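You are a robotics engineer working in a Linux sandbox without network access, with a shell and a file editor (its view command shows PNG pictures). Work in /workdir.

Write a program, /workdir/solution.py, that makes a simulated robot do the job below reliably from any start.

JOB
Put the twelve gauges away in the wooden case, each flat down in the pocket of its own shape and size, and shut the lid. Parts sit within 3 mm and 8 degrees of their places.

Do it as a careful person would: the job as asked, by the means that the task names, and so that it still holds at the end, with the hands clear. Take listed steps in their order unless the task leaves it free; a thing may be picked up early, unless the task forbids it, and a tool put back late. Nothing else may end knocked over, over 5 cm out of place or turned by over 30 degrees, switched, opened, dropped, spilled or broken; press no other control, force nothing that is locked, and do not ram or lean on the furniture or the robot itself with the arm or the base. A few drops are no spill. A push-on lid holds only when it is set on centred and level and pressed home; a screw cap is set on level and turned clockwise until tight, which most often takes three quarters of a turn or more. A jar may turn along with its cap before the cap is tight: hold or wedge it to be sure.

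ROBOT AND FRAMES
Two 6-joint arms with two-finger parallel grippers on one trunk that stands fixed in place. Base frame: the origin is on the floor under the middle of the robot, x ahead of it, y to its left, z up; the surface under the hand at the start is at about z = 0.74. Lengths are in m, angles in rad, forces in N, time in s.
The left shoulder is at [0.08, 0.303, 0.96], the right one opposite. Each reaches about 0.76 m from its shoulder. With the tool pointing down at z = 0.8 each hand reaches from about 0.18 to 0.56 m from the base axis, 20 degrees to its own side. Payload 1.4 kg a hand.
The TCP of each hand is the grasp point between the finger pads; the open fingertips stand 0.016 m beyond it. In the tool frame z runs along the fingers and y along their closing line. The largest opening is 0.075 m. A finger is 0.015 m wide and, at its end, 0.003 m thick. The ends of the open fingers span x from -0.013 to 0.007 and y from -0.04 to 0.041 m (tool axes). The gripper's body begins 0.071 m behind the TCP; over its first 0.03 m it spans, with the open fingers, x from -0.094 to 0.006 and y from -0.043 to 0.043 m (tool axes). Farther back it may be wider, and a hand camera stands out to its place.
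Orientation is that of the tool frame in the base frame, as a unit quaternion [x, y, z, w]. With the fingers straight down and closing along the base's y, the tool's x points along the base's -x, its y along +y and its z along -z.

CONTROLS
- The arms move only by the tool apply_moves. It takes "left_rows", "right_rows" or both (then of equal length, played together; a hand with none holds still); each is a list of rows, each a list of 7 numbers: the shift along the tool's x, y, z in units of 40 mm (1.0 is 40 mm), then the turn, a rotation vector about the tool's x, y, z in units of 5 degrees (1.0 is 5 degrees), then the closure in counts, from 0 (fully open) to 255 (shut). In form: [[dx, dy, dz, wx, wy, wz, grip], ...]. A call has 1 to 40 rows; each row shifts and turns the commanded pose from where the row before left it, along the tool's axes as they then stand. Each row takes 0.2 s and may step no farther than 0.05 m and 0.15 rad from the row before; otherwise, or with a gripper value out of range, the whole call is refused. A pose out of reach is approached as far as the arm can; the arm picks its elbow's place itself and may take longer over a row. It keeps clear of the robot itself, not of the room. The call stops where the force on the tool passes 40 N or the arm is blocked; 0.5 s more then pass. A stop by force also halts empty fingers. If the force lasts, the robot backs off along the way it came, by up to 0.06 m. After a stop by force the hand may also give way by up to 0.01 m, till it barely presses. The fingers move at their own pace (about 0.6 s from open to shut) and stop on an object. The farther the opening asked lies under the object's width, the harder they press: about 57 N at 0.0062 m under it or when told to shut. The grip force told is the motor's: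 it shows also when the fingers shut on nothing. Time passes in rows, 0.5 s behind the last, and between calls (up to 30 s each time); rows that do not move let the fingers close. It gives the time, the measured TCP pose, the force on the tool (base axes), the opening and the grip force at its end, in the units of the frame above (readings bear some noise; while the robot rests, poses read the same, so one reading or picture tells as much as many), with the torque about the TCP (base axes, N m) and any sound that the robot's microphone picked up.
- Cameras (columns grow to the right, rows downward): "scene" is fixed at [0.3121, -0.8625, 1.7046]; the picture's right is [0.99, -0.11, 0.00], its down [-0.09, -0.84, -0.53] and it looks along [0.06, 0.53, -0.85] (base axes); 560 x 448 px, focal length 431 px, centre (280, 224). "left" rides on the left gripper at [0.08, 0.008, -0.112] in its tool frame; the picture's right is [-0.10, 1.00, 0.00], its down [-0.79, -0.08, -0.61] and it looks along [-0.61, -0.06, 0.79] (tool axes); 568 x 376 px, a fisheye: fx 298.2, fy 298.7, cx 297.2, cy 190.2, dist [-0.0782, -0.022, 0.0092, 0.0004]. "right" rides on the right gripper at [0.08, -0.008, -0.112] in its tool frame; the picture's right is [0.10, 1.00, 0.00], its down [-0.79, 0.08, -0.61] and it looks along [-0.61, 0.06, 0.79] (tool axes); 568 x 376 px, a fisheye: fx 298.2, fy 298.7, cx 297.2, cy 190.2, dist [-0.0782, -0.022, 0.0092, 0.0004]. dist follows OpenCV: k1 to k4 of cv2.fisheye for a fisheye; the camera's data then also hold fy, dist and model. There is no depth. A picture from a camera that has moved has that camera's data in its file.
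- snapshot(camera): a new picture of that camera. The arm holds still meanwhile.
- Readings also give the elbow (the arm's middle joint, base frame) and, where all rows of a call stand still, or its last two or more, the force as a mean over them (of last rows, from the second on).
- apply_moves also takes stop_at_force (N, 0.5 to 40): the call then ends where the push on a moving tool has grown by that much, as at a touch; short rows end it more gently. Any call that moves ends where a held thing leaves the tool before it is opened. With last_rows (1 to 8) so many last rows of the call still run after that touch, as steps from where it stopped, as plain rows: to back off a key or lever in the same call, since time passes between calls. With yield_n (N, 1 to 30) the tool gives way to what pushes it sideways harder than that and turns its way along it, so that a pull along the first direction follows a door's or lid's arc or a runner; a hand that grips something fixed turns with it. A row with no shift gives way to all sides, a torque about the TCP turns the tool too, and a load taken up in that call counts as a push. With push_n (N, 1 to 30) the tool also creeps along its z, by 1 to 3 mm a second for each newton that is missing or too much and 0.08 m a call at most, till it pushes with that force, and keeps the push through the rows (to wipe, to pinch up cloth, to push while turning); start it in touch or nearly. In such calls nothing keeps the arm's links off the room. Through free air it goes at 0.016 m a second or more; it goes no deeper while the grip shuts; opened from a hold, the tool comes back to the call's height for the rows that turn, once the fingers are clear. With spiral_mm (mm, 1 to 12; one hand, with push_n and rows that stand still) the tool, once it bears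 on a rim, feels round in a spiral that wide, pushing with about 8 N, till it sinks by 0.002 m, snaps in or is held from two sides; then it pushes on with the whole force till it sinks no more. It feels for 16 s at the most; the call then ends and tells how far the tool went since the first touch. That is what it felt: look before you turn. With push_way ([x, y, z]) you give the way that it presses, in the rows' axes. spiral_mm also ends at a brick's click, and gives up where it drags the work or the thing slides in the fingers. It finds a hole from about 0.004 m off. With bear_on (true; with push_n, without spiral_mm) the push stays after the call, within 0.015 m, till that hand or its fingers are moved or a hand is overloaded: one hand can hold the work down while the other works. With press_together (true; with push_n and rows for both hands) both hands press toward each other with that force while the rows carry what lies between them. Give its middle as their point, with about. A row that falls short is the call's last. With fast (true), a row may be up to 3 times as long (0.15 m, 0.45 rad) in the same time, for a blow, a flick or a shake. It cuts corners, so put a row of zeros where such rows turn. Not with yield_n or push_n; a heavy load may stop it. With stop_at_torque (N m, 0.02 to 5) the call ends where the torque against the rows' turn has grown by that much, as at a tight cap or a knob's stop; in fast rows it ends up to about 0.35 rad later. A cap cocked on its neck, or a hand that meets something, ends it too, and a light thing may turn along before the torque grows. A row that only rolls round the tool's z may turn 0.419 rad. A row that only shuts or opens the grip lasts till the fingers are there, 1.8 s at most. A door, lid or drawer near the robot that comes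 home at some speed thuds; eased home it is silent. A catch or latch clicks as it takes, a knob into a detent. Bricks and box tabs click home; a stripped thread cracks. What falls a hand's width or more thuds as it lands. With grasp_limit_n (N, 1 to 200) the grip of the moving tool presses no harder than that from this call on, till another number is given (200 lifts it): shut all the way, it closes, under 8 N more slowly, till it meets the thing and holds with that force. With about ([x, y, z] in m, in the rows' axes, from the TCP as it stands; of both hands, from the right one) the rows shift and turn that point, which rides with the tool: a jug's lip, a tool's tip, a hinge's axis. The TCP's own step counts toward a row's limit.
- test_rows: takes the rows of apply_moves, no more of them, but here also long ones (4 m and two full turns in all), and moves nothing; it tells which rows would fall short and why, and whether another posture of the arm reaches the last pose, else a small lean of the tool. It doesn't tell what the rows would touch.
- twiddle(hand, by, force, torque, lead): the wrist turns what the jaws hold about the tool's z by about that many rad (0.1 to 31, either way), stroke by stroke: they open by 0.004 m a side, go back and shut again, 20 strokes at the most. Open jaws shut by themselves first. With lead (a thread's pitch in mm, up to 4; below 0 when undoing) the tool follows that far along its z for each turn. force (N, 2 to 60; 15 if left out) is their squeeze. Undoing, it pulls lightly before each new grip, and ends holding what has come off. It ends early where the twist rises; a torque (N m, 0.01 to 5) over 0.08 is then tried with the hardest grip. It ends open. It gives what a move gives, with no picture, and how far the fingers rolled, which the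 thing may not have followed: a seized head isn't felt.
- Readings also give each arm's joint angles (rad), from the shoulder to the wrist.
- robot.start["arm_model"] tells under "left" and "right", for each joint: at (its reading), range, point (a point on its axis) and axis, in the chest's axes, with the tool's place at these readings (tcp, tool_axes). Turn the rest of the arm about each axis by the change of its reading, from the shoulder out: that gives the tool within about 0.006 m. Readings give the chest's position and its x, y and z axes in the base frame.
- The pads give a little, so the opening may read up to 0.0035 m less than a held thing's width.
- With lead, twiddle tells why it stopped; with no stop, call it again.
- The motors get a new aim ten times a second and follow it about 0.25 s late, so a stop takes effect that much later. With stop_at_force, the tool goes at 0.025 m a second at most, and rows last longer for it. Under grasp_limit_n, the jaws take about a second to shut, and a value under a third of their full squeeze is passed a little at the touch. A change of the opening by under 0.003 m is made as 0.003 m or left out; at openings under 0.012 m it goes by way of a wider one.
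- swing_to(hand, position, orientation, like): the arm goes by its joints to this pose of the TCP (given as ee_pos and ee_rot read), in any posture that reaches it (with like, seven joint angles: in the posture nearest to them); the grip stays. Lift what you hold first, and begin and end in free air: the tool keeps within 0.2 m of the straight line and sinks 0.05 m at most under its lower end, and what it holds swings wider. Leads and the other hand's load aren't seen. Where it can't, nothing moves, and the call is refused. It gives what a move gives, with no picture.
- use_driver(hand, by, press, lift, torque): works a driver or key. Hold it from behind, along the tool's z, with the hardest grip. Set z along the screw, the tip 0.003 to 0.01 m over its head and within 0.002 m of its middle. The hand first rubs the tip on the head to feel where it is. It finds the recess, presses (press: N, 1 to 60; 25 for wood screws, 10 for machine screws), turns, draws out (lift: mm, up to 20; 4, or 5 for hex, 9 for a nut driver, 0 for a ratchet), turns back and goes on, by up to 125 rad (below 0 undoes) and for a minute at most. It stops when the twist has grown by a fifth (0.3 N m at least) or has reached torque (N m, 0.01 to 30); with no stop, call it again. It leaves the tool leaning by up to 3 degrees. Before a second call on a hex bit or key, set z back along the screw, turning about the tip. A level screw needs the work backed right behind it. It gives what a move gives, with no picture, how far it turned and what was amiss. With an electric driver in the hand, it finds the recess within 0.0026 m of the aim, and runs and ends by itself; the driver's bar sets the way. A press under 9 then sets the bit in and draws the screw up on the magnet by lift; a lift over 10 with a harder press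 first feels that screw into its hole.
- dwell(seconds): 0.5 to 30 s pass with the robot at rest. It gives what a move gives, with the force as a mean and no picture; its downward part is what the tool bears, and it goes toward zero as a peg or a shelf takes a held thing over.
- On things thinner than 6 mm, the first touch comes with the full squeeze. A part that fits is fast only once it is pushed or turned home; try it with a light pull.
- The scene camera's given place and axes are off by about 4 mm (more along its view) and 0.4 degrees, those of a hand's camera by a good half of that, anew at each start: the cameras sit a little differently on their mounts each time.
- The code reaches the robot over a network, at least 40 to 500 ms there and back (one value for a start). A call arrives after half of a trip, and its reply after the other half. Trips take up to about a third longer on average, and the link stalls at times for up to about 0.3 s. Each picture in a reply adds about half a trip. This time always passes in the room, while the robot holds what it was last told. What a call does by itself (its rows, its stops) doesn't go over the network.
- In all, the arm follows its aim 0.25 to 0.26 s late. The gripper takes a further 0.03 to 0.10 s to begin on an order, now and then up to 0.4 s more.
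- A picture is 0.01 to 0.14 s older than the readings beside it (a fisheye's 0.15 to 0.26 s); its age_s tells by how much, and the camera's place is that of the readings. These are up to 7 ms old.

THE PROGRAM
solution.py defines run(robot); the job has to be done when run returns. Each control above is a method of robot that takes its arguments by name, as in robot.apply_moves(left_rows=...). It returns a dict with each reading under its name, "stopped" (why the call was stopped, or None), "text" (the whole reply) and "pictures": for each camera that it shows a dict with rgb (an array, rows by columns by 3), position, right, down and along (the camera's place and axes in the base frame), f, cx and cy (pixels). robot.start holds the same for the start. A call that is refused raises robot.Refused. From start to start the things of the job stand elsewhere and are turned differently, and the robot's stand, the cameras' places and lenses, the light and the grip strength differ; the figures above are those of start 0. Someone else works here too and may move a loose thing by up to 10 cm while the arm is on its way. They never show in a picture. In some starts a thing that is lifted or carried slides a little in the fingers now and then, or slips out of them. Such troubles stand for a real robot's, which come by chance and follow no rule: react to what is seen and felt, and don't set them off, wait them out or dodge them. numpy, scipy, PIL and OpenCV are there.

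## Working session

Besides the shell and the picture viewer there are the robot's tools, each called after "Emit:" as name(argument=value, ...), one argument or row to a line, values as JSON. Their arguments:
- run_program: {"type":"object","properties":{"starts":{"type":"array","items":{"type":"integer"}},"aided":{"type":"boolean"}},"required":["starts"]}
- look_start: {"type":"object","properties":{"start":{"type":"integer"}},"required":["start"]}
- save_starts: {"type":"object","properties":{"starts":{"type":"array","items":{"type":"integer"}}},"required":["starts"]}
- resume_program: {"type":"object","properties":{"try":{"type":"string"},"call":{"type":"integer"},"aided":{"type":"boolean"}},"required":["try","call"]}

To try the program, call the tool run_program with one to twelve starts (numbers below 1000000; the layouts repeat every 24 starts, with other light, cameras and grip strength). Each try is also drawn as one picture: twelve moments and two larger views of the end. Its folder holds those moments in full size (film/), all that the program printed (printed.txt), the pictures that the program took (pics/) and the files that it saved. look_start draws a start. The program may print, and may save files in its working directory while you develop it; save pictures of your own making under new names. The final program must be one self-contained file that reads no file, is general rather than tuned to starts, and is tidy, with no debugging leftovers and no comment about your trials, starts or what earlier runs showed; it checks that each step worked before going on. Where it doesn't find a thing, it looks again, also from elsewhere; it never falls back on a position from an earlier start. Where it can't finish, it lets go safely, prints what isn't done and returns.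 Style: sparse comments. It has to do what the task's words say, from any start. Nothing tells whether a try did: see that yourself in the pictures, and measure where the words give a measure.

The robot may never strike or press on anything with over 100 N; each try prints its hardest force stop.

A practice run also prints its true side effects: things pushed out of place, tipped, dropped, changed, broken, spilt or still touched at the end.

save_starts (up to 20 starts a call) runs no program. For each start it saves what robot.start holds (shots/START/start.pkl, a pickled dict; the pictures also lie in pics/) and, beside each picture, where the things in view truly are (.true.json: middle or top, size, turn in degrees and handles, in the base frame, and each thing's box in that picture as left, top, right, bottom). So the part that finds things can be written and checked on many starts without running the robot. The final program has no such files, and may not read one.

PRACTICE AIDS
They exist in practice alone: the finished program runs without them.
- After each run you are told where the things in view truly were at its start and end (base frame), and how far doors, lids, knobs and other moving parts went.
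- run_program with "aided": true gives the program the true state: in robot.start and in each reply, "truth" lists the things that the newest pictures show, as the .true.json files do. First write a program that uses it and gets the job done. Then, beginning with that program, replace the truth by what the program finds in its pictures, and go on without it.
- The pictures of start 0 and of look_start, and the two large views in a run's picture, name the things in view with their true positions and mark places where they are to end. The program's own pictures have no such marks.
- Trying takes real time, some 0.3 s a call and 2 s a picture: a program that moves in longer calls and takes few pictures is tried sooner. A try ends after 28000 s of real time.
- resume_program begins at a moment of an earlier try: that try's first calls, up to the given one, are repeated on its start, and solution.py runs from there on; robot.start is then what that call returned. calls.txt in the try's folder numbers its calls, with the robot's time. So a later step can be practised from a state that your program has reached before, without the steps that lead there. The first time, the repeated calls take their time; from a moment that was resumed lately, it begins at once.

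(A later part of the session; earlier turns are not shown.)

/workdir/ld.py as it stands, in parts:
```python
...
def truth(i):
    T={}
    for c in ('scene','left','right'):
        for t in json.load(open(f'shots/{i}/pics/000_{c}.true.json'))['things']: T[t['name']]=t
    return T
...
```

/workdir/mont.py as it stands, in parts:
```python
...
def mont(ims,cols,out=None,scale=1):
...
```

```bash
cd /workdir && cat src/b_kinematics.py && cat dev/k0.py && cat dev/c0.py
```

```text
# ---------------------------------------------------------------- kinematics

SIDES = {"left": 1, "right": -1}
UPPER_ARM, FOREARM, ELBOW_BEND, WRIST = 0.264, 0.25224, 0.24018, 0.0739
WRIST_TO_TCP = np.array([0.044, 0.0, 0.1664])
JOINT_LOW = np.array([-2.2, -1.0, 0.42, -1.46, -1.42, -1.99])
JOINT_HIGH = np.array([2.2, 1.95, 2.75, 1.46, 1.42, 1.99])
WIDE = 0.075
PINCH = np.array([-0.001, 0.0, 0.008])


def shoulder(side):
    return np.array([0.06, 0.3 * side, 0.96])


def links(side, q):
    """Frames of the upper arm, forearm, wrist and tool."""
    upper = flat(*shoulder(side), q[..., 0]) @ shift(0.02, 0, 0) @ rot(1, q[..., 1])
    fore = upper @ up(UPPER_ARM) @ rot(1, q[..., 2] - ELBOW_BEND)
    wrist = fore @ up(FOREARM) @ rot(1, q[..., 3] + ELBOW_BEND)
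    tool = wrist @ up(WRIST) @ rot(0, q[..., 4]) @ rot(2, q[..., 5]) @ shift(*WRIST_TO_TCP)
    return upper, fore, wrist, tool


def forward(side, q):
    return links(side, np.asarray(q))[3]


def inverse(side, T):
    """Joint angles for tool poses; a pose out of reach gives an elbow beyond its limit."""
    w = T[..., :3, 3] - T[..., :3, :3] @ WRIST_TO_TCP - shoulder(side)
    swing = np.arctan2(w[..., 1], w[..., 0])
    R = rot(2, -swing) @ T
    pitch = np.arctan2(R[..., 0, 2], R[..., 2, 2]) % (2 * np.pi)
    out = norm(w[..., :2]) - 0.02 - WRIST * np.sin(pitch)
    rise = w[..., 2] - WRIST * np.cos(pitch)
    cosine = (out ** 2 + rise ** 2 - UPPER_ARM ** 2 - FOREARM ** 2) / (2 * UPPER_ARM * FOREARM)
    bend = np.arccos(np.clip(cosine, -1, 1))
    lift = np.arctan2(out, rise) - np.arctan2(FOREARM * np.sin(bend), UPPER_ARM + FOREARM * np.cos(bend))
    elbow = bend + ELBOW_BEND
    return np.stack([swing, lift, elbow, pitch - lift - elbow, -np.arcsin(np.clip(R[..., 1, 2], -1, 1)),
                     np.arctan2(R[..., 1, 0], R[..., 1, 1])], -1)


def aim(yaw, tilt, bank=0.0):
    """Tool pose about its pinch point: fingers down, then tilted toward `yaw` and banked sideways."""
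    return rot(2, yaw) @ rot(0, bank) @ rot(1, np.pi - np.asarray(tilt)) @ shift(*-PINCH)


def grid(*axes):
    return [a.ravel() for a in np.meshgrid(*axes, indexing="ij")]


# ---------------------------------------------------------------- clearance

LINK_BALLS = (
    np.array([[0, 0, 0.13, 0.045], [0, 0, 0.2, 0.047], [0, 0, 0.264, 0.055]]),
    np.array([[-0.05, 0, 0.05, 0.05], [-0.036, 0, 0.105, 0.043], [-0.024, 0, 0.155, 0.042],
              [-0.012, 0, 0.205, 0.044]]),
    np.array([[0, 0, 0, 0.046], [-0.07, 0, 0.072, 0.049], [0, 0, 0.06, 0.04]]),
)
HAND_BALLS = np.array([
    [-0.044, 0, -0.125, 0.038], [-0.074, 0.026, -0.082, 0.029], [-0.074, -0.026, -0.082, 0.029],
    [-0.014, 0.026, -0.082, 0.029], [-0.014, -0.026, -0.082, 0.029], [0.008, 0, -0.122, 0.014],
    [0.032, 0, -0.121, 0.014], [0.056, 0, -0.12, 0.014], [0.086, 0, -0.12, 0.021]])
# x, distance from the pad, z, radius
FINGER_BALLS = np.array([
    [0.002, 0.001, 0.0125, 0.0035], [0.003, 0.002, 0.0, 0.0035], [-0.01, 0.002, 0.0, 0.0035],
    [0.002, 0.004, -0.015, 0.006], [-0.02, 0.004, -0.015, 0.006], [-0.001, 0.008, -0.032, 0.01],
    [-0.03, 0.006, -0.032, 0.01], [-0.005, 0.012, -0.055, 0.017], [-0.031, 0.012, -0.057, 0.016],
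    [-0.057, 0.011, -0.059, 0.016], [-0.083, 0.01, -0.062, 0.016]])
TRUNK_BOXES = (((-0.08, -0.435, 0.785), (0.168, 0.435, 0.848)), ((-0.08, -0.04, 0.8), (0.01, 0.04, 1.8)),
               ((0.01, 0.25, 0.8), (0.125, 0.35, 1.01)), ((0.01, -0.35, 0.8), (0.125, -0.25, 1.01)))


def arm_balls(side, q, opening, load=None):
    """Centres and radii of balls that cover the arm and what it holds."""
    fingers = [(FINGER_BALLS + [0, opening / 2, 0, 0]) * [1, s, 1, 1] for s in (1, -1)]
    groups = LINK_BALLS + (np.vstack([HAND_BALLS, *fingers] + ([] if load is None else [load])),)
    centres = [carry(frame, group[:, :3]) for frame, group in zip(links(side, q), groups)]
    return np.concatenate(centres, -2), np.concatenate([group[:, 3] for group in groups])


def load_balls(gauge, in_hand):
    if gauge.shape == "ball":
        return np.c_[carry(in_hand, np.array([[0, 0, gauge.radius]])), gauge.radius]
    outline = gauge.outline[::3] if gauge.round else gauge.outline
    points = np.c_[outline - 0.006 * unit(outline), np.full(len(outline), 0.008)]
    return np.c_[carry(in_hand, points), np.full(len(points), 0.008)]


@dataclass
class Solid:
    """A box, or the upright cylinder inside it."""
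    frame: np.ndarray
    box: tuple
    round: bool = False

    def distance(self, points):
        low, high = np.array(self.box)
        local = np.abs(carry(inv(self.frame), points.reshape(-1, 3)) - (low + high) / 2).T
        if self.round:
            local[0], local[1] = np.hypot(local[0], local[1]), -1
        gap = local - (high - low)[:, None] / 2
        outside = np.sqrt(np.sum(np.maximum(gap, 0) ** 2, 0))
        return (outside + np.minimum(gap.max(0), 0)).reshape(points.shape[:-1])

    def corners(self):
        return carry(self.frame, corners(*self.box))


def case_solids(case, lid_angle):
    lid = case @ lid_frame(lid_angle)
    return [Solid(case, CASE_BOX), Solid(lid, LID_BOX), Solid(lid, TAB_BOX)]


TRUNK = [Solid(np.eye(4), box) for box in TRUNK_BOXES]


@dataclass
class Space:
    """What one arm has to keep clear of."""
    side: int
    solids: list
    opening: float = WIDE
    load: np.ndarray = None
    other_arm: tuple = None

    def gaps(self, q):
        """Distances of the arm from the table and from everything else."""
        centres, radii = arm_balls(self.side, q, self.opening, self.load)
        nearest = np.min([solid.distance(centres) for solid in self.solids + TRUNK], 0)
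        own = norm(centres[:, 10:, None] - centres[:, None, :6]) - radii[:6]
        nearest[:, 10:] = np.minimum(nearest[:, 10:], own.min(2) + 0.012)
        if self.other_arm is not None:
            others, sizes = self.other_arm
            squares = np.sum(centres ** 2, -1)[..., None] + np.sum(others ** 2, -1) - 2 * centres @ others.T
            nearest = np.minimum(nearest, (np.sqrt(np.abs(squares)) - sizes).min(2) - 0.01)
        return (centres[..., 2] - radii).min(1) - TABLE, (nearest - radii).min(1)

    def clearance(self, q):
        return np.minimum(*self.gaps(q))

    def headroom(self, q):
        """Clearance for travel, which keeps well above whatever lies on the table."""
        table, rest = self.gaps(q)
        return np.minimum(0.3 * table, rest)
import numpy as np, time, pickle
from scipy.spatial.transform import Rotation
SIDE={'left':-1,'right':1}
UP,FORE,BEND,WR=0.264,0.25224,0.24018,0.0739
TCP=np.array([0.044,0,0.1664])
def rot(ax,a):
    a=np.asarray(a,float);c,s=np.cos(a),np.sin(a);R=np.zeros(a.shape+(3,3));i,j=(ax+1)%3,(ax+2)%3
    R[...,ax,ax]=1;R[...,i,i]=c;R[...,j,j]=c;R[...,i,j]=-s;R[...,j,i]=s;return R
def pose(R,p):
    R=np.asarray(R);p=np.asarray(p);T=np.zeros(np.broadcast_shapes(R.shape[:-2],p.shape[:-1])+(4,4));T[...,:3,:3]=R;T[...,:3,3]=p;T[...,3,3]=1;return T
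def fk(h,q):
    q=np.asarray(q);Z=rot(2,q[...,0]);d=lambda a:(Z@rot(1,a))[...,2]
    a=q[...,1]+q[...,2]+q[...,3]
    W=np.array([.06,-.3*SIDE[h],.96])+.02*Z[...,0]+UP*d(q[...,1])+FORE*d(q[...,1]+q[...,2]-BEND)+WR*d(a)
    R=Z@rot(1,a)@rot(0,q[...,4])@rot(2,q[...,5])
    return pose(R,W+R@TCP)
def ik(h,T):
    R=T[...,:3,:3];W=T[...,:3,3]-R@TCP-[.06,-.3*SIDE[h],.96]
    q0=np.arctan2(W[...,1],W[...,0]);M=rot(2,-q0)@R
    q4=-np.arcsin(M[...,1,2]);a=np.arctan2(M[...,0,2],M[...,2,2])%(2*np.pi);q5=np.arctan2(M[...,1,0],M[...,1,1])
    r=np.hypot(W[...,0],W[...,1])-.02-WR*np.sin(a);z=W[...,2]-WR*np.cos(a)
    e=np.arccos(np.clip((r*r+z*z-UP**2-FORE**2)/(2*UP*FORE),-1,1))
    q1=np.arctan2(r,z)-np.arctan2(FORE*np.sin(e),UP+FORE*np.cos(e))
    return np.stack([q0,q1,e+BEND,a-q1-e-BEND,q4,q5],-1)
LO=np.array([-2.5,-1.5,.4,-1.52,-1.5,-2.04]);HI=np.array([2.5,2.04,3.0,1.52,1.5,2.04])
def ok(q): return np.all((q>LO)&(q<HI),-1)
def joints(r,h):
    j=r[h+'_joint angles'];s=SIDE[h];return np.array([s*j[0],j[1],j[3],j[4],s*(j[5]-np.pi/2),s*j[6]])
def raw(h,q):
    s=SIDE[h];return [float(v) for v in (s*q[0],q[1],0,q[2],q[3],s*q[4]+np.pi/2,s*q[5])]
def tool(p,yaw,tilt=0): return pose(rot(2,yaw)@rot(1,np.pi-tilt),p)
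class Bot:
    def __init__(s,robot):
        s.r=robot;s.last=robot.start;s.cmd={h:fk(h,joints(s.last,h)) for h in SIDE};s.grip={h:0 for h in SIDE};s.log=[];s.pics=[]
    def rec(s,h,r,tag):
        s.last=r;s.log.append(dict(h=h,tag=tag,cmd=ik(h,s.cmd[h]),r={k:v for k,v in r.items() if k not in('pictures','truth')}))
        if r['stopped']: print('STOP',tag,r['stopped'])
        return r
    def swing(s,h,T):
        s.cmd[h]=T
        return s.rec(h,s.r.swing_to(hand=h,position=T[:3,3].tolist(),orientation=Rotation.from_matrix(T[:3,:3]).as_quat().tolist(),like=raw(h,ik(h,T))),'swing')
    def rows(s,h,Ts,**kw):
        rows=[]
        for T in Ts:
            D=np.linalg.inv(s.cmd[h])@T;s.cmd[h]=T
            rows.append((D[:3,3]/.04).tolist()+(Rotation.from_matrix(D[:3,:3]).as_rotvec(degrees=True)/5).tolist()+[s.grip[h]])
        return s.rec(h,s.r.apply_moves(**{h+'_rows':rows},**kw),'rows%d'%len(rows))
    def line(s,h,T,step=.045,**kw):
        A=s.cmd[h];w=Rotation.from_matrix(A[:3,:3].T@T[:3,:3]).as_rotvec();d=T[:3,3]-A[:3,3]
        n=int(max(np.linalg.norm(d)/step,np.linalg.norm(w)/.14))+1;u=np.arange(1,n+1)[:,None]/n
        return s.rows(h,pose(A[:3,:3]@Rotation.from_rotvec(u*w).as_matrix(),A[:3,3]+u*d),**kw)
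    def snap(s,c,tag=''):
        r=s.r.snapshot(camera=c);s.pics.append(dict(cam=c,tag=tag,pic=r['pictures'][c],truth=r.get('truth'),q={h:joints(s.last,h) for h in SIDE},cmd={h:ik(h,s.cmd[h]) for h in SIDE},n=len(s.log),open={h:s.last[h+'_opening'] for h in SIDE}));return r
    def save(s): pickle.dump(dict(log=s.log,pics=s.pics,start=s.r.start),open('data.pkl','wb'))
import numpy as np, cv2, pickle
from k0 import *
def campose(p): return pose(Rotation.from_matrix(np.array([p['right'],p['down'],p['along']]).T).as_matrix(),p['position'])
def proj(p,T,X):
    Y=(X-T[:3,3])@T[:3,:3]
    if 'dist' in p:
        r=np.hypot(Y[...,0],Y[...,1])+1e-12;t=np.arctan2(r,Y[...,2]);k=p['dist'];t2=t*t
        s=t*(1+t2*(k[0]+t2*(k[1]+t2*(k[2]+t2*k[3]))))/r
        return np.stack([p['f']*s*Y[...,0]+p['cx'],p['fy']*s*Y[...,1]+p['cy']],-1)-.5
    return p['f']*Y[...,:2]/Y[...,2:]+[p['cx']-.5,p['cy']-.5]
def casepose(tr):
    c=[t for t in tr if t['name']=='gauge case'][0];return pose(rot(2,np.radians(c['yaw'])),[*c['centre'][:2],.772])
def grid(res=.0005,X=.19,Y=.13,z=0):
    x,y=np.meshgrid(np.arange(-X,X+1e-9,res),np.arange(Y,-Y-1e-9,-res));return np.stack([x,y,x*0+z],-1)
def rect(p,T,G,im=None,interp=cv2.INTER_CUBIC):
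    uv=proj(p,T,G).astype(np.float32);return cv2.remap(p['rgb'] if im is None else im,uv[...,0],uv[...,1],interp)
def se3(v): return pose(Rotation.from_rotvec(v[3:]).as_matrix(),v[:3])
inv=np.linalg.inv
def rays(p,uv):
    uv=np.asarray(uv,float)+.5;x=(uv[...,0]-p['cx'])/p['f'];y=(uv[...,1]-p['cy'])/p.get('fy',p['f'])
    r=np.hypot(x,y)+1e-12
    if 'dist' in p:
        k=p['dist'];t=np.linspace(0,1.4,500);t2=t*t;t=np.interp(r,t*(1+t2*(k[0]+t2*(k[1]+t2*(k[2]+t2*k[3])))),t)
    else: t=np.arctan(r)
    return np.stack([np.sin(t)*x/r,np.sin(t)*y/r,np.cos(t)],-1)
MOUNT={h:pose(Rotation.from_euler('ZYZ',[174.42*s,37.7,-90],degrees=True).as_matrix(),[.0795,-.0078*s,-.1124]) for h,s in SIDE.items()}
```

```bash
cd /workdir && cat dev/trk.py && cat t8.py && cat t10lib.py && cat ld.py mont.py
```

```text
import os
os.environ['OPENBLAS_NUM_THREADS']='1'
from c0 import *
cv2.setNumThreads(1)
FINGER=[(.016,-.002,.003),(-.01,-.021,.0065),(-.048,-.049,.0226),(-.06,-.058,.0226)]
def box(lo,hi): return np.array([[x,y,z] for x in(lo[0],hi[0]) for y in(lo[1],hi[1]) for z in(lo[2],hi[2])])
def hand_parts(op):
    out=[]
    for s in(-1,1):
        sec=[box((x,s*op/2,z),(.006,s*(op/2+t),z)) for z,x,t in FINGER]
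        out+=[np.vstack(sec[i:i+2]) for i in range(3)]
    out.append(box((-.03,op/2-.034,-.072),(.006,op/2+.024,-.06)))
    out.append(box((-.085,-.041,-.16),(-.001,.041,-.066)))
    return out
class View:
    def __init__(s,p):
        s.p=p['pic'];s.h=p['cam'];s.img=s.p['rgb'].astype(np.float32);H,W=s.img.shape[:2]
        m=np.zeros((H,W),np.uint8);m[1:-1,1:-1]=1
        if s.h!='scene':
            y,x=np.mgrid[:H,:W];m[np.hypot(x-s.p['cx'],y-s.p['cy'])>288]=0
            for P in hand_parts(p['open'][s.h]): cv2.fillConvexPoly(m,cv2.convexHull(proj(s.p,MOUNT[s.h],P).round().astype(np.int32)),0)
        s.mask=cv2.erode(m,np.ones((9,9)))
def sample(img,uv):
    f=uv.reshape(len(uv),-1,2).astype(np.float32);return cv2.remap(img,f,None,cv2.INTER_LINEAR).reshape(uv.shape[:-1]+img.shape[2:])
def rectp(x,y,w,h): return np.array([[x-w/2,y-h/2],[x+w/2,y-h/2],[x+w/2,y+h/2],[x-w/2,y+h/2]])
def segs(poly,ns,trim=1.):
    out=[]
    for a,b,n in zip(poly,np.roll(poly,-1,0),ns):
        d=(b-a);L=np.linalg.norm(d);d=d/L
        for i in range(n): out.append([*(a+d*(trim+(L-2*trim)*(i+.5)/n)),*(d*(L-2*trim)/n/2)])
    return np.array(out)
def circ(x,y,r,n):
    a=np.arange(n)*2*np.pi/n;return np.c_[x+r*np.cos(a),y+r*np.sin(a),-2*np.sin(a),2*np.cos(a)]
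PAR=dict(bot=[-32.],frame=[314,194,0.],z=[-.5,-.3],p0=[-109,-70,59.6,25.6],p1=[-25,-70,44.3,25.6],p2=[42,-70,33.6,25.6],p3=[114,-66,45.6,33.6],
 c0=[-113,-8,29.8,18.4],c1=[-29,-8,24.3,12],c2=[43,-8,18.8,7.2],s0=[-113,66,20],s1=[-38,66,16.5],s2=[34,66,13.5],hex=[114,-2,18.8],ang=[86.7,142.5,52,77.5],
 l0=[-116.8,-86.5,7.5,5.3],l1=[-33,-86.5,17.5,5.3],l2=[34,-86.5,7.5,5.3],l3=[114,-86.5,15.5,5.3],l4=[-113,-41.5,37,5.3],l5=[-29,-36,28.7,5.3],l6=[43,-30.5,28.7,5.3],l7=[114,-28.5,37,5.3],l8=[-113,42,38,4.4],l9=[-38,45.7,38.5,5.3],l10=[34,49,38.5,5.3],l11=[112,48,37,5.3],
 m0=[-104.6,-87.1,13,4],m1=[-15,-87.1,13,4],m2=[46.8,-87.1,13,4])
def model(P):
    L=[]
    def add(s,z,kind): L.append(np.c_[s[:,:2],np.full(len(s),z),s[:,2:],np.zeros(len(s)),np.full(len(s),kind)])
    add(segs(rectp(0,0,*P['frame'][:2]),[26,16]*2,2),P['frame'][2],0)
    add(segs(rectp(0,0,*P["out"][:2]),[26,16,0,16],2),P["out"][2],3)
    add(segs(rectp(0,0,*P["out"][3:]),[26,16,0,16],2),P["bot"][0],4)
    for k,v in P.items():
        z=P['z'][0]
        if k[0]=='p': add(segs(rectp(*v),[[8,6,4,6][int(k[1])],4]*2),z,1)
        if k[0] in'cs': add(circ(*v[:3],20 if k[0]=='c' else 14),z,1)
        if k[0]=='c': add(circ(*v[:2],v[3],[14,10,8][int(k[1])])*[1,1,-.7,-.7],z,1)
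        if k=='hex': a=np.radians(np.arange(30,390,60));add(segs(np.c_[np.cos(a),np.sin(a)]*v[2]/.866+v[:2],[3]*6),z,1)
        if k=='ang': add(segs(np.array([[v[0],v[2]],[v[1],v[2]],[v[1]-v[3]+v[2],v[3]],[v[0],v[3]]]),[7,4,4,3],3),z,1)
        if k[0] in'lm': n=max(1,round(PAR0[k][2]/9));add(segs(rectp(*v),[n,int(k not in('l0','l1','l2')),n,int(k[0]=='l')],.3)*[1,1,-1,-1],P['z'][1],2)
    A=np.vstack(L);return A[:,:3]/1000,A[:,3:6]/1000,A[:,6].astype(int)
PAR0={k:list(v) for k,v in PAR.items()}
def measure(v,T,M,R):
    X,D,K=M;uv=proj(v.p,T,X);Jp=np.stack([proj(v.p,T,X+e*1e-5)-uv for e in np.eye(3)],-1)/1e-5
    t=np.einsum('nij,nj->ni',Jp,D);n=np.c_[-t[:,1],t[:,0]];n/=np.linalg.norm(n,axis=1)[:,None]
    st=np.arange(-R-2,R+2.01,.5);pts=uv[:,None,None]+st[None,:,None,None]*n[:,None,None]+np.linspace(-.9,.9,9)[None,None,:,None]*t[:,None,None]
    c=sample(v.img,pts).mean(2);okm=sample(v.mask,pts[:,:,::4]).min(2)>0
    r,g,b=c[...,0],c[...,1],c[...,2];k=K[:,None]
    f=np.where(k==1,r,np.where(k>=3,b-.3*r,g-.3*r))
    d=f[:,4:]-f[:,:-4];dm=d[:,2:-2];A=c[:,:-8];B=c[:,8:]
    red=lambda c:(c[...,0]>1.7*c[...,1]+2)&(c[...,0]>1.4*c[...,2])
    good=np.where(k==1,red(B)&(A[...,1]<.6*A[...,0]+6),np.where(k>=3,(A[...,0]>1.15*A[...,2])&(B[...,2]>.9*B[...,0]),red(A)&(B[...,0]>B[...,2]*1.1)&(B[...,1]>.4*B[...,0])))
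    sc=dm/(3+.06*B.max(-1))*((dm>=d[:,1:-3])&(dm>d[:,3:-1])&good&okm[:,4:-4])
    i=np.argmax(np.minimum(sc,3)*(sc>1)*np.exp(-.5*(st[4:-4]/R*1.5)**2),1);a=np.arange(len(X));s=sc[a,i]
    y0,y1,y2=d[a,i+1],d[a,i+2],d[a,i+3];off=st[i+4]+.25*(y0-y2)/np.minimum(y0-2*y1+y2,-1e-6)
    out=np.c_[D[:,1],-D[:,0],D[:,2]];face=((T[:3,3]-X)*out).sum(1)>0
    w=np.clip(s-.8,0,1.5)/1.5*np.where(K==3,~face,np.where(K==4,face*.3,1))
    return uv+n*off[:,None]*(w>0)[:,None],n,w,np.einsum('ni,nij->nj',n,Jp)
def track(v,T,M,Rs):
    X=M[0]
    for R in Rs:
        z,n,w,g=measure(v,T,M,R);J=np.c_[g,np.cross(X,g)]
        for it in range(4):
            e=((z-proj(v.p,T,X))*n).sum(1);ww=w/(1+(e/(R/3))**2)**2
            dx=np.linalg.solve(J.T@(J*ww[:,None])+np.eye(6)*100,J.T@(ww*e));T=se3(-dx)@T
    return T,(z,n,ww,g,J)
import sys;sys.path.insert(0,'dev')
from trk import *
from scipy.optimize import least_squares
np.set_printoptions(linewidth=200,suppress=True,precision=2)
V=pickle.load(open('v/V.pkl','rb'))
def log(T): return np.concatenate([T[...,:3,3],Rotation.from_matrix(T[...,:3,:3]).as_rotvec()],-1)
def grav(h,q):
    def U(q):
        T=fk(h,q);a1=q[...,1];a2=a1+q[...,2]-BEND;a3=a1+q[...,2]+q[...,3];E=UP*np.cos(a1);K=E+FORE*np.cos(a2);W=K+WR*np.cos(a3)
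        return 9.81*(1.47*E/2+.98*(E+K)/2+.47*(K*.25+W*.75)+.4*W+.7*((T@[-.04,0,-.09,1])[...,2]))
    return np.stack([-(U(q+e*1e-5)-U(q))/1e-5 for e in np.eye(6)],-1)
if __name__=='__main__':
 for s in (1,13,23,22,20,7):
  for h in SIDE:
    W=[v for v in V if v['s']==s and v['h']==h and v['n']>120]
    if not W: continue
    q=np.array([ik(h,campose(v['p']['pic'])@inv(MOUNT[h])) for v in W]);Tm=np.array([v['T'] for v in W]);C=W[0]['C'];tau=grav(h,q);lag=np.array([v['p']['cmd'][h] for v in W])-q
    def dq(x): return ik(h,C@se3(np.r_[x[:2],0,0,0,x[2]])@Tm@inv(MOUNT[h]@se3(x[3:9])))-q
    def res(x): return np.r_[(dq(x)-x[9:15]-tau*x[15:21]).ravel()/.003,x[:2]/.0004,x[2]/.005,x[3:6]/.002,x[6:9]/.004,x[15:]/.1]
    r=least_squares(res,np.zeros(21),loss='soft_l1');x=r.x;e=r.fun[:len(W)*6].reshape(-1,6)*3
    print(s,h,len(W),'mount',x[3:9]*1e3,'off',x[9:15]*1e3,'comp',x[16:21]*1e3,'res',e.std(0))
    if s==23:
        for a,b,c in zip(e[:10],tau,lag): print(a,b,c*1e3)
import os;os.environ['OPENBLAS_NUM_THREADS']='1'
from lib import *;from ld import *
import time
def alltruth(i):
    T=truth(i)
    if i+24<40:
        for k,t in truth(i+24).items(): T.setdefault(k,t)
    return T
def grasps(g):
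    yaws=np.arange(24)*np.pi/12 if g.round else np.arange(6)*np.pi/3+np.pi/6 if g.turns==6 else np.arange(2*g.turns)*np.pi/g.turns
    y,t,b=grid(yaws,np.radians(np.arange(-30,66,5)),np.radians([-30,-15,0,15,30]) if g.shape=='ball' else [0])
    G=shift(g.balance,0,g.radius if g.shape=='ball' else .02)@aim(y,t,b)
    w=np.ptp(g.outline@np.array([-np.sin(y),np.cos(y)]),axis=0);return G,w
def best(g,P,sol):
    G,w=grasps(g);T=P@G;out=[]
    for s in(1,-1):
        q=inverse(s,T);q2=inverse(s,up(.025)@T);ok=np.all((q>JOINT_LOW)&(q<JOINT_HIGH)&(q2>JOINT_LOW)&(q2<JOINT_HIGH),1)
        for ww in np.unique(w.round(3)):
            m=ok&(w.round(3)==ww)
            if m.any(): sp=Space(s,sol,min(WIDE,ww+.016));ok[m]=(sp.clearance(q[m])>.003)&(sp.clearance(q2[m])>.003)
        out.append(int(np.degrees(lean_of(T[ok]).min())+.5) if ok.any() else 99)
    return out
import json,pickle,numpy as np
def truth(i):
    T={}
    for c in ('scene','left','right'):
        for t in json.load(open(f'shots/{i}/pics/000_{c}.true.json'))['things']: T[t['name']]=t
    return T
def start(i): return pickle.load(open(f'shots/{i}/start.pkl','rb'))
import cv2,numpy as np,sys
def mont(ims,cols,out=None,scale=1):
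    ims=[cv2.imread(i) if isinstance(i,str) else i for i in ims]
    ims=[cv2.cvtColor(i,cv2.COLOR_GRAY2BGR) if i.ndim==2 else i for i in ims]
    if scale!=1: ims=[cv2.resize(i,None,fx=scale,fy=scale,interpolation=cv2.INTER_CUBIC if scale>1 else cv2.INTER_AREA) for i in ims]
    h=max(i.shape[0] for i in ims);w=max(i.shape[1] for i in ims)
    rows=-(-len(ims)//cols)
    M=np.zeros((rows*h,cols*w,3),np.uint8)
    for k,i in enumerate(ims): M[k//cols*h:k//cols*h+i.shape[0],k%cols*w:k%cols*w+i.shape[1]]=i
    if out: cv2.imwrite(out,M)
    return M
if __name__=='__main__':
    mont(sys.argv[3:],int(sys.argv[1]),'v/m.png',float(sys.argv[2]))
```

View /workdir/v/top0.png

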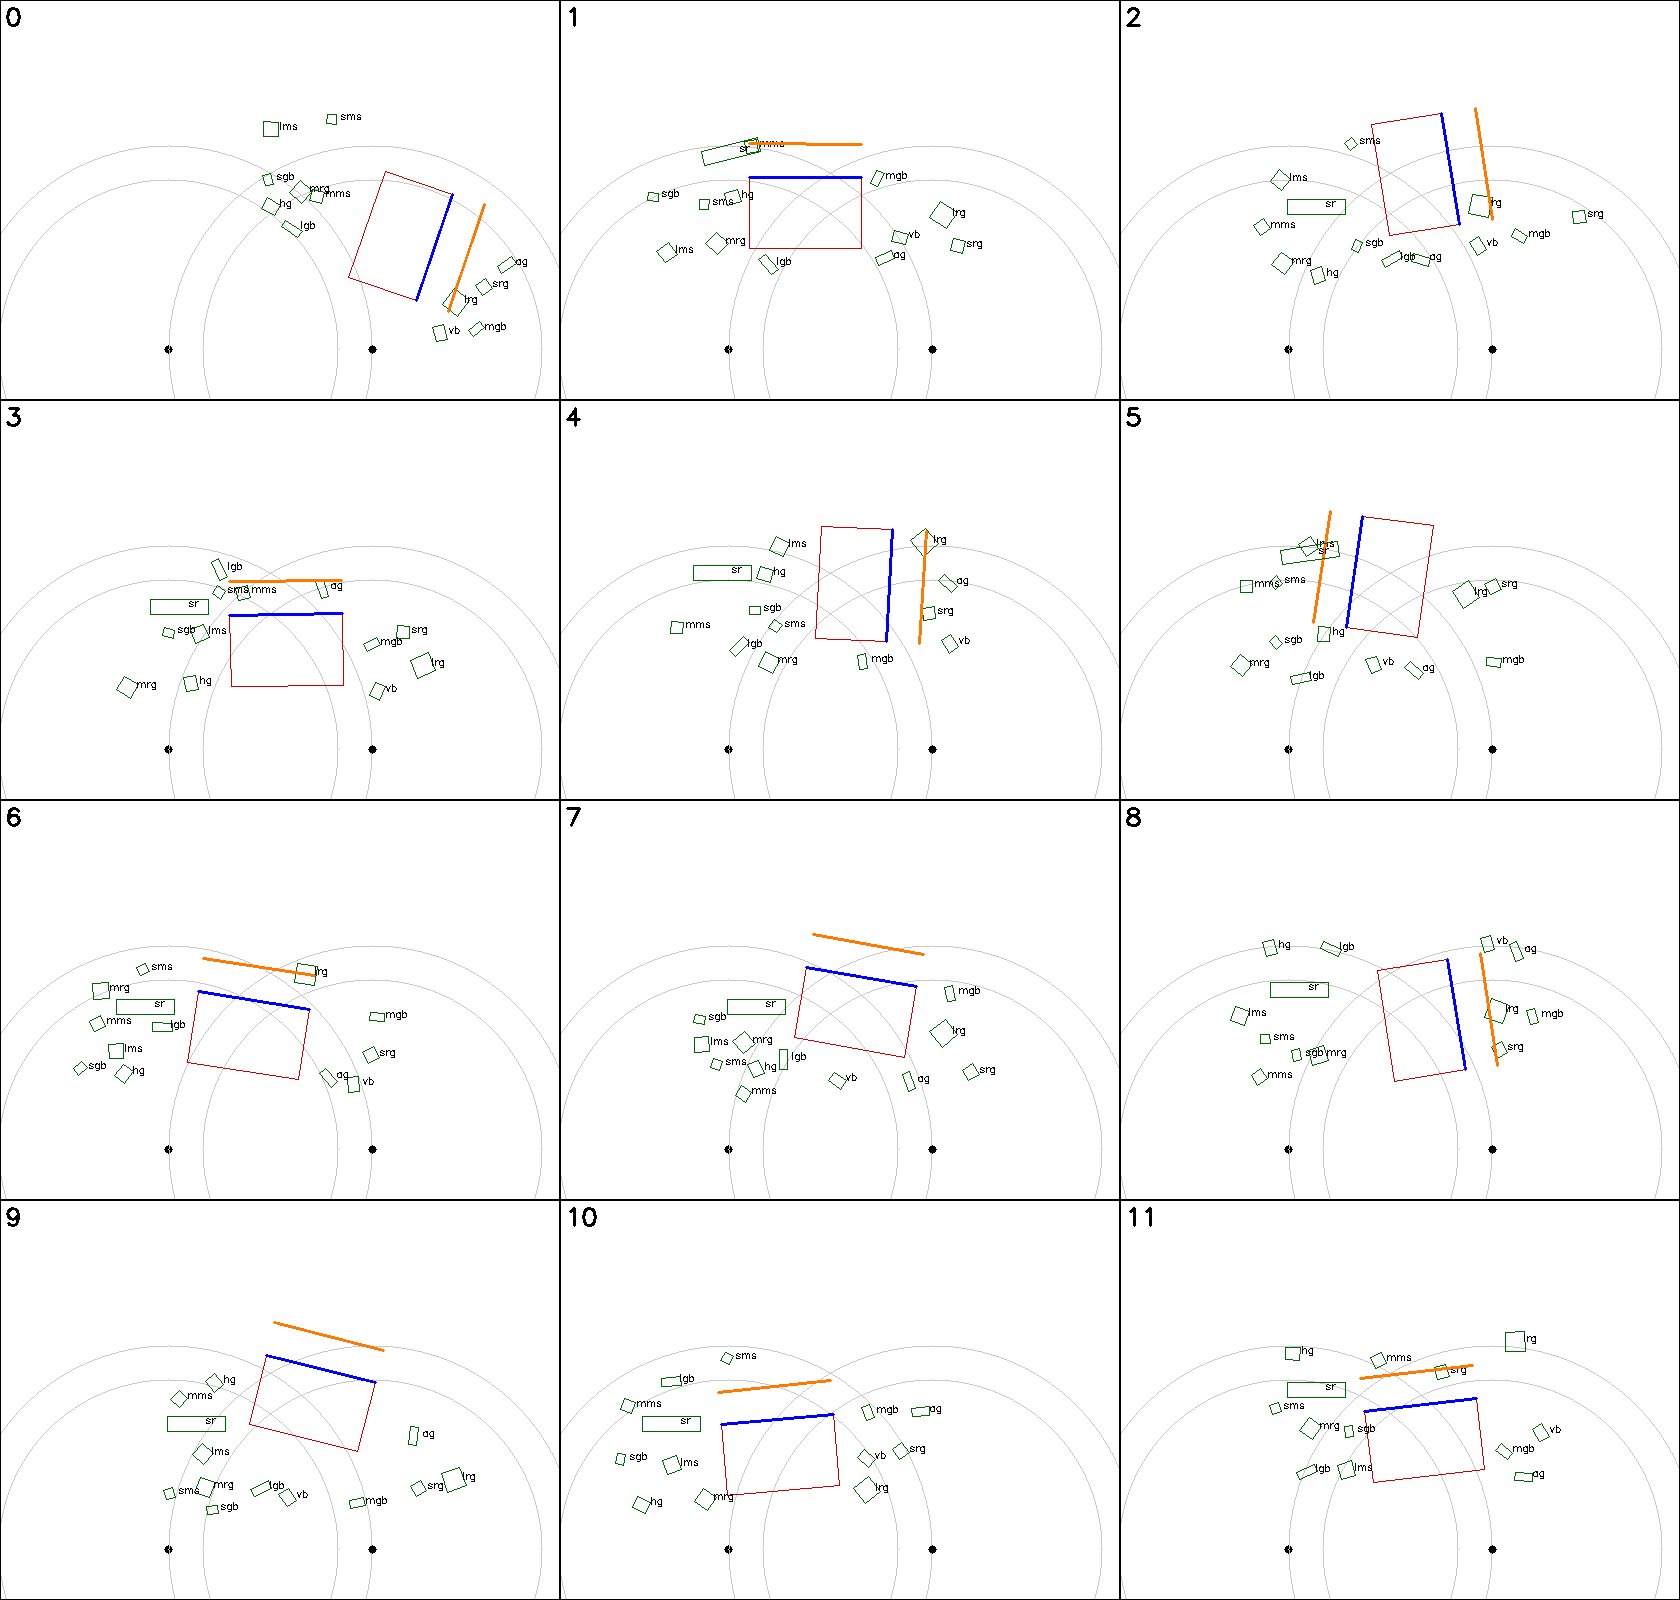

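View /workdir/v/top1.png

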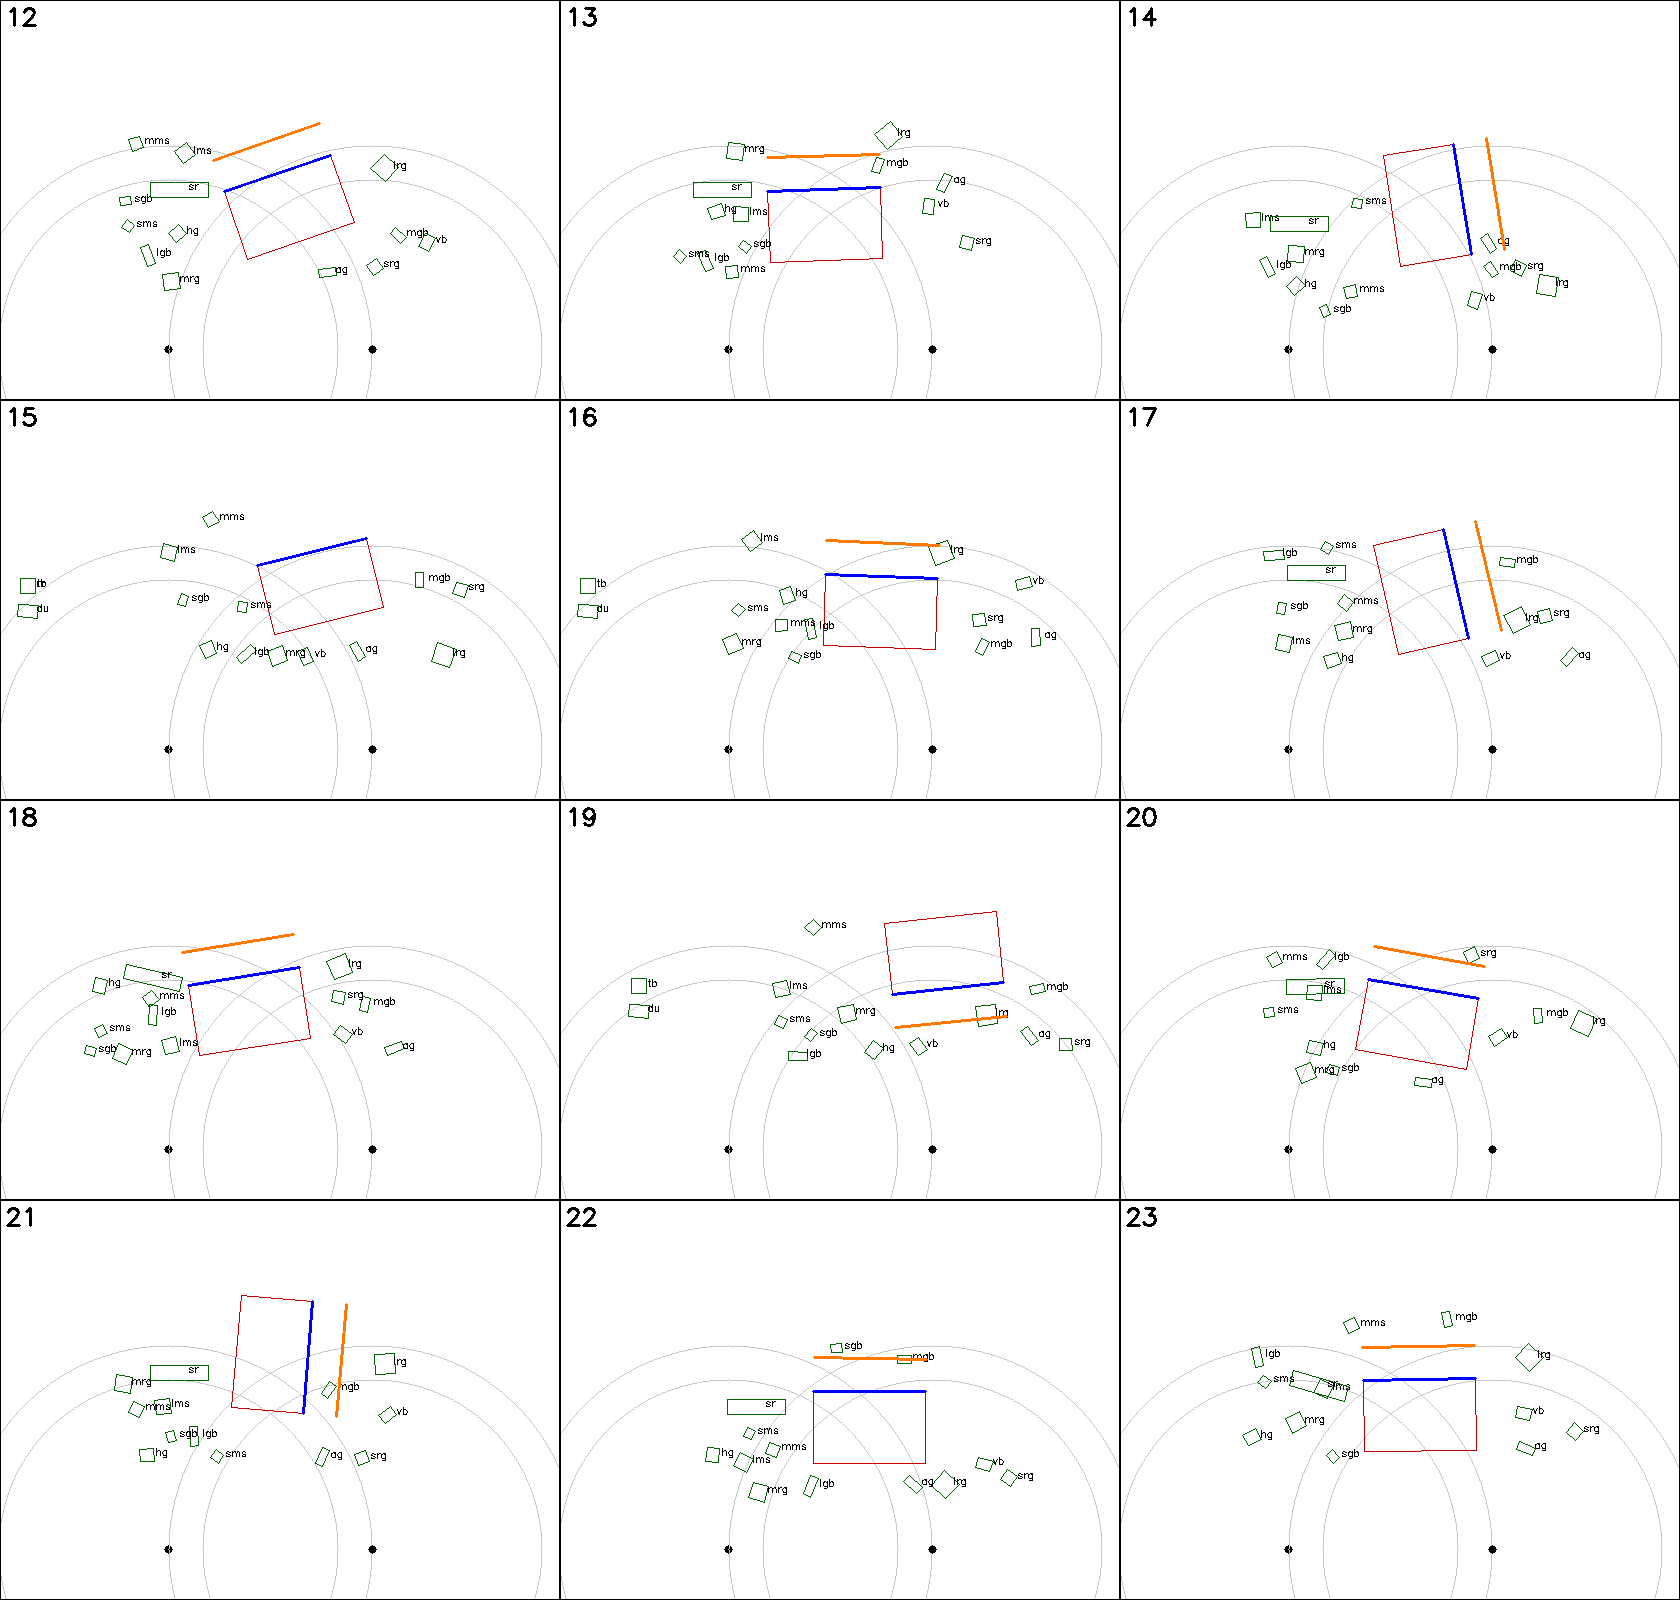

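```bash
cd /workdir && cat t10.py && python3 -c "
from ld import *
for k,t in truth(1).items(): print(t)
" | cut -c1-420; ls runs
```

```text
import os;os.environ['OPENBLAS_NUM_THREADS']='1'
from lib import *;from ld import *
import time
def alltruth(i):
    T=truth(i)
    if i+24<40:
        for k,t in truth(i+24).items(): T.setdefault(k,t)
    return T
def grasps(g):
    yaws=np.arange(24)*np.pi/12 if g.round else np.arange(6)*np.pi/3+np.pi/6 if g.turns==6 else np.arange(2*g.turns)*np.pi/g.turns
    y,t,b=grid(yaws,np.radians(np.arange(-30,66,5)),np.radians([-30,-15,0,15,30]) if g.shape=='ball' else [0])
    G=shift(g.balance,0,g.radius if g.shape=='ball' else .02)@aim(y,t,b)
    w=np.ptp(g.outline@np.array([-np.sin(y),np.cos(y)]),axis=0);return G,w
def best(g,P,sol):
    G,w=grasps(g);T=P@G;out=[]
    for s in(1,-1):
        q=inverse(s,T);q2=inverse(s,up(.025)@T);ok=np.all((q>JOINT_LOW)&(q<JOINT_HIGH)&(q2>JOINT_LOW)&(q2<JOINT_HIGH),1)
        for ww in np.unique(w.round(3)):
            m=ok&(w.round(3)==ww)
            if m.any(): sp=Space(s,sol,min(WIDE,ww+.016));ok[m]=(sp.clearance(q[m])>.003)&(sp.clearance(q2[m])>.003)
        out.append(int(np.degrees(lean_of(T[ok]).min())+.5) if ok.any() else 99)
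    return out
for i in range(24):
    T=alltruth(i);c=T['gauge case'];C=flat(*c['centre'][:2],RIM,np.radians(c['yaw']))
    P={g:flat(*T[g.name]['centre'][:2],T[g.name]['centre'][2]-g.height/2,np.radians(T[g.name]['yaw'])) for g in GAUGES}
    pk=[min(best(g,C@up(.012)@g.seat,case_solids(C,LID_OPEN))) for g in GAUGES];msg=''
    for g in GAUGES:
        o=[Solid(P[k],k.box,k.round) for k in GAUGES if k is not g]
        b=min(best(g,P[g],case_solids(C,LID_OPEN)+o))
        if b>35: msg+=' | '+''.join(w[0] for w in g.name.split())+str([b]+[min(best(g,P[g],case_solids(C,np.radians(a))+o)) for a in(90,60,30,10)]+[min(best(g,P[g],[]))])
    print(i,' '.join('%2d'%x for x in pk),msg)
{'name': 'gauge case', 'centre': [0.462, 0.073, 0.756], 'size': [0.33, 0.21, 0.032], 'yaw': -90.0, 'tilt': 0, 'foot_top_z': [0.74, 0.772], 'box': [438, 132, 577, 268]}
{'name': 'long gauge block', 'centre': [0.311, 0.181, 0.752], 'size': [0.058, 0.024, 0.024], 'yaw': 41.0, 'tilt': 0, 'foot_top_z': [0.74, 0.764], 'box': [564, 130, 581, 167]}
{'name': 'medium gauge block', 'centre': [0.563, -0.139, 0.752], 'size': [0.043, 0.024, 0.024], 'yaw': -25.0, 'tilt': 0, 'foot_top_z': [0.74, 0.764]}
{'name': 'short gauge block', 'centre': [0.509, 0.52, 0.752], 'size': [0.032, 0.024, 0.024], 'yaw': 86.0, 'tilt': 0, 'foot_top_z': [0.74, 0.764], 'box': [577, 219, 588, 234]}
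{'name': 'vee block', 'centre': [0.389, -0.206, 0.754], 'size': [0.044, 0.032, 0.028], 'yaw': -105.0, 'tilt': 0, 'foot_top_z': [0.74, 0.768], 'box': [394, 125, 439, 168]}
{'name': 'large ring gauge', 'centre': [0.455, -0.334, 0.752], 'size': [0.058, 0.058, 0.024], 'yaw': -34.0, 'tilt': 0, 'foot_top_z': [0.74, 0.764], 'box': [288, 154, 333, 200]}
{'name': 'medium ring gauge', 'centre': [0.372, 0.332, 0.752], 'size': [0.047, 0.047, 0.024], 'yaw': -133.0, 'tilt': 0, 'foot_top_z': [0.74, 0.764], 'box': [577, 171, 591, 193]}
{'name': 'small ring gauge', 'centre': [0.364, -0.376, 0.752], 'size': [0.036, 0.036, 0.024], 'yaw': -15.0, 'tilt': 0, 'foot_top_z': [0.74, 0.764], 'box': [267, 90, 300, 126]}
{'name': 'hexagon gauge', 'centre': [0.507, 0.286, 0.752], 'size': [0.036, 0.042, 0.024], 'yaw': -163.0, 'tilt': 0, 'foot_top_z': [0.74, 0.764], 'box': [550, 217, 562, 235]}
{'name': 'angle gauge', 'centre': [0.33, -0.161, 0.752], 'size': [0.052, 0.024, 0.024], 'yaw': -67.0, 'tilt': 0, 'foot_top_z': [0.74, 0.764], 'box': [435, 93, 478, 127]}
{'name': 'large master sphere', 'centre': [0.345, 0.479, 0.761], 'size': [0.043, 0.043, 0.043], 'yaw': -143.0, 'tilt': 0, 'foot_top_z': [0.74, 0.783]}
{'name': 'medium master sphere', 'centre': [0.657, 0.231, 0.766], 'size': [0.035, 0.035, 0.035], 'yaw': -83.0, 'tilt': 50, 'foot_top_z': [0.736, 0.797], 'box': [511, 264, 525, 281]}
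{'name': 'small master sphere', 'centre': [0.487, 0.37, 0.754], 'size': [0.028, 0.028, 0.028], 'yaw': 88.0, 'tilt': 0, 'foot_top_z': [0.74, 0.768], 'box': [567, 214, 574, 227]}
{'name': 'sphere rest', 'centre': [0.642, 0.291, 0.746], 'size': [0.17, 0.044, 0.012], 'yaw': -76.0, 'tilt': 0, 'foot_top_z': [0.74, 0.752], 'box': [506, 247, 551, 275]}
003_start7
004_start21
005_start1
005_start13
005_start20
005_start22
005_start23
005_start7
006_start13
006_start22
007_start13
007_start22
```

```bash
cd /workdir && python3 - <<'E'
import pickle,cv2
from mont import mont
from ld import *
D=pickle.load(open('runs/005_start22/data.pkl','rb'));E=pickle.load(open('runs/005_start7/data.pkl','rb'))
ims=[D['start']['pictures']['scene']['rgb'],D['start']['pictures']['left']['rgb'],D['start']['pictures']['right']['rgb'],E['start']['pictures']['scene']['rgb'],E['start']['pictures']['left']['rgb'],E['start']['pictures']['right']['rgb'],D['pics'][2]['pic']['rgb'],D['pics'][14]['pic']['rgb'],E['pics'][5]['pic']['rgb']]
mont([i[...,::-1] for i in ims],3,'v/m.png')
E
```

```text
(no output)
```

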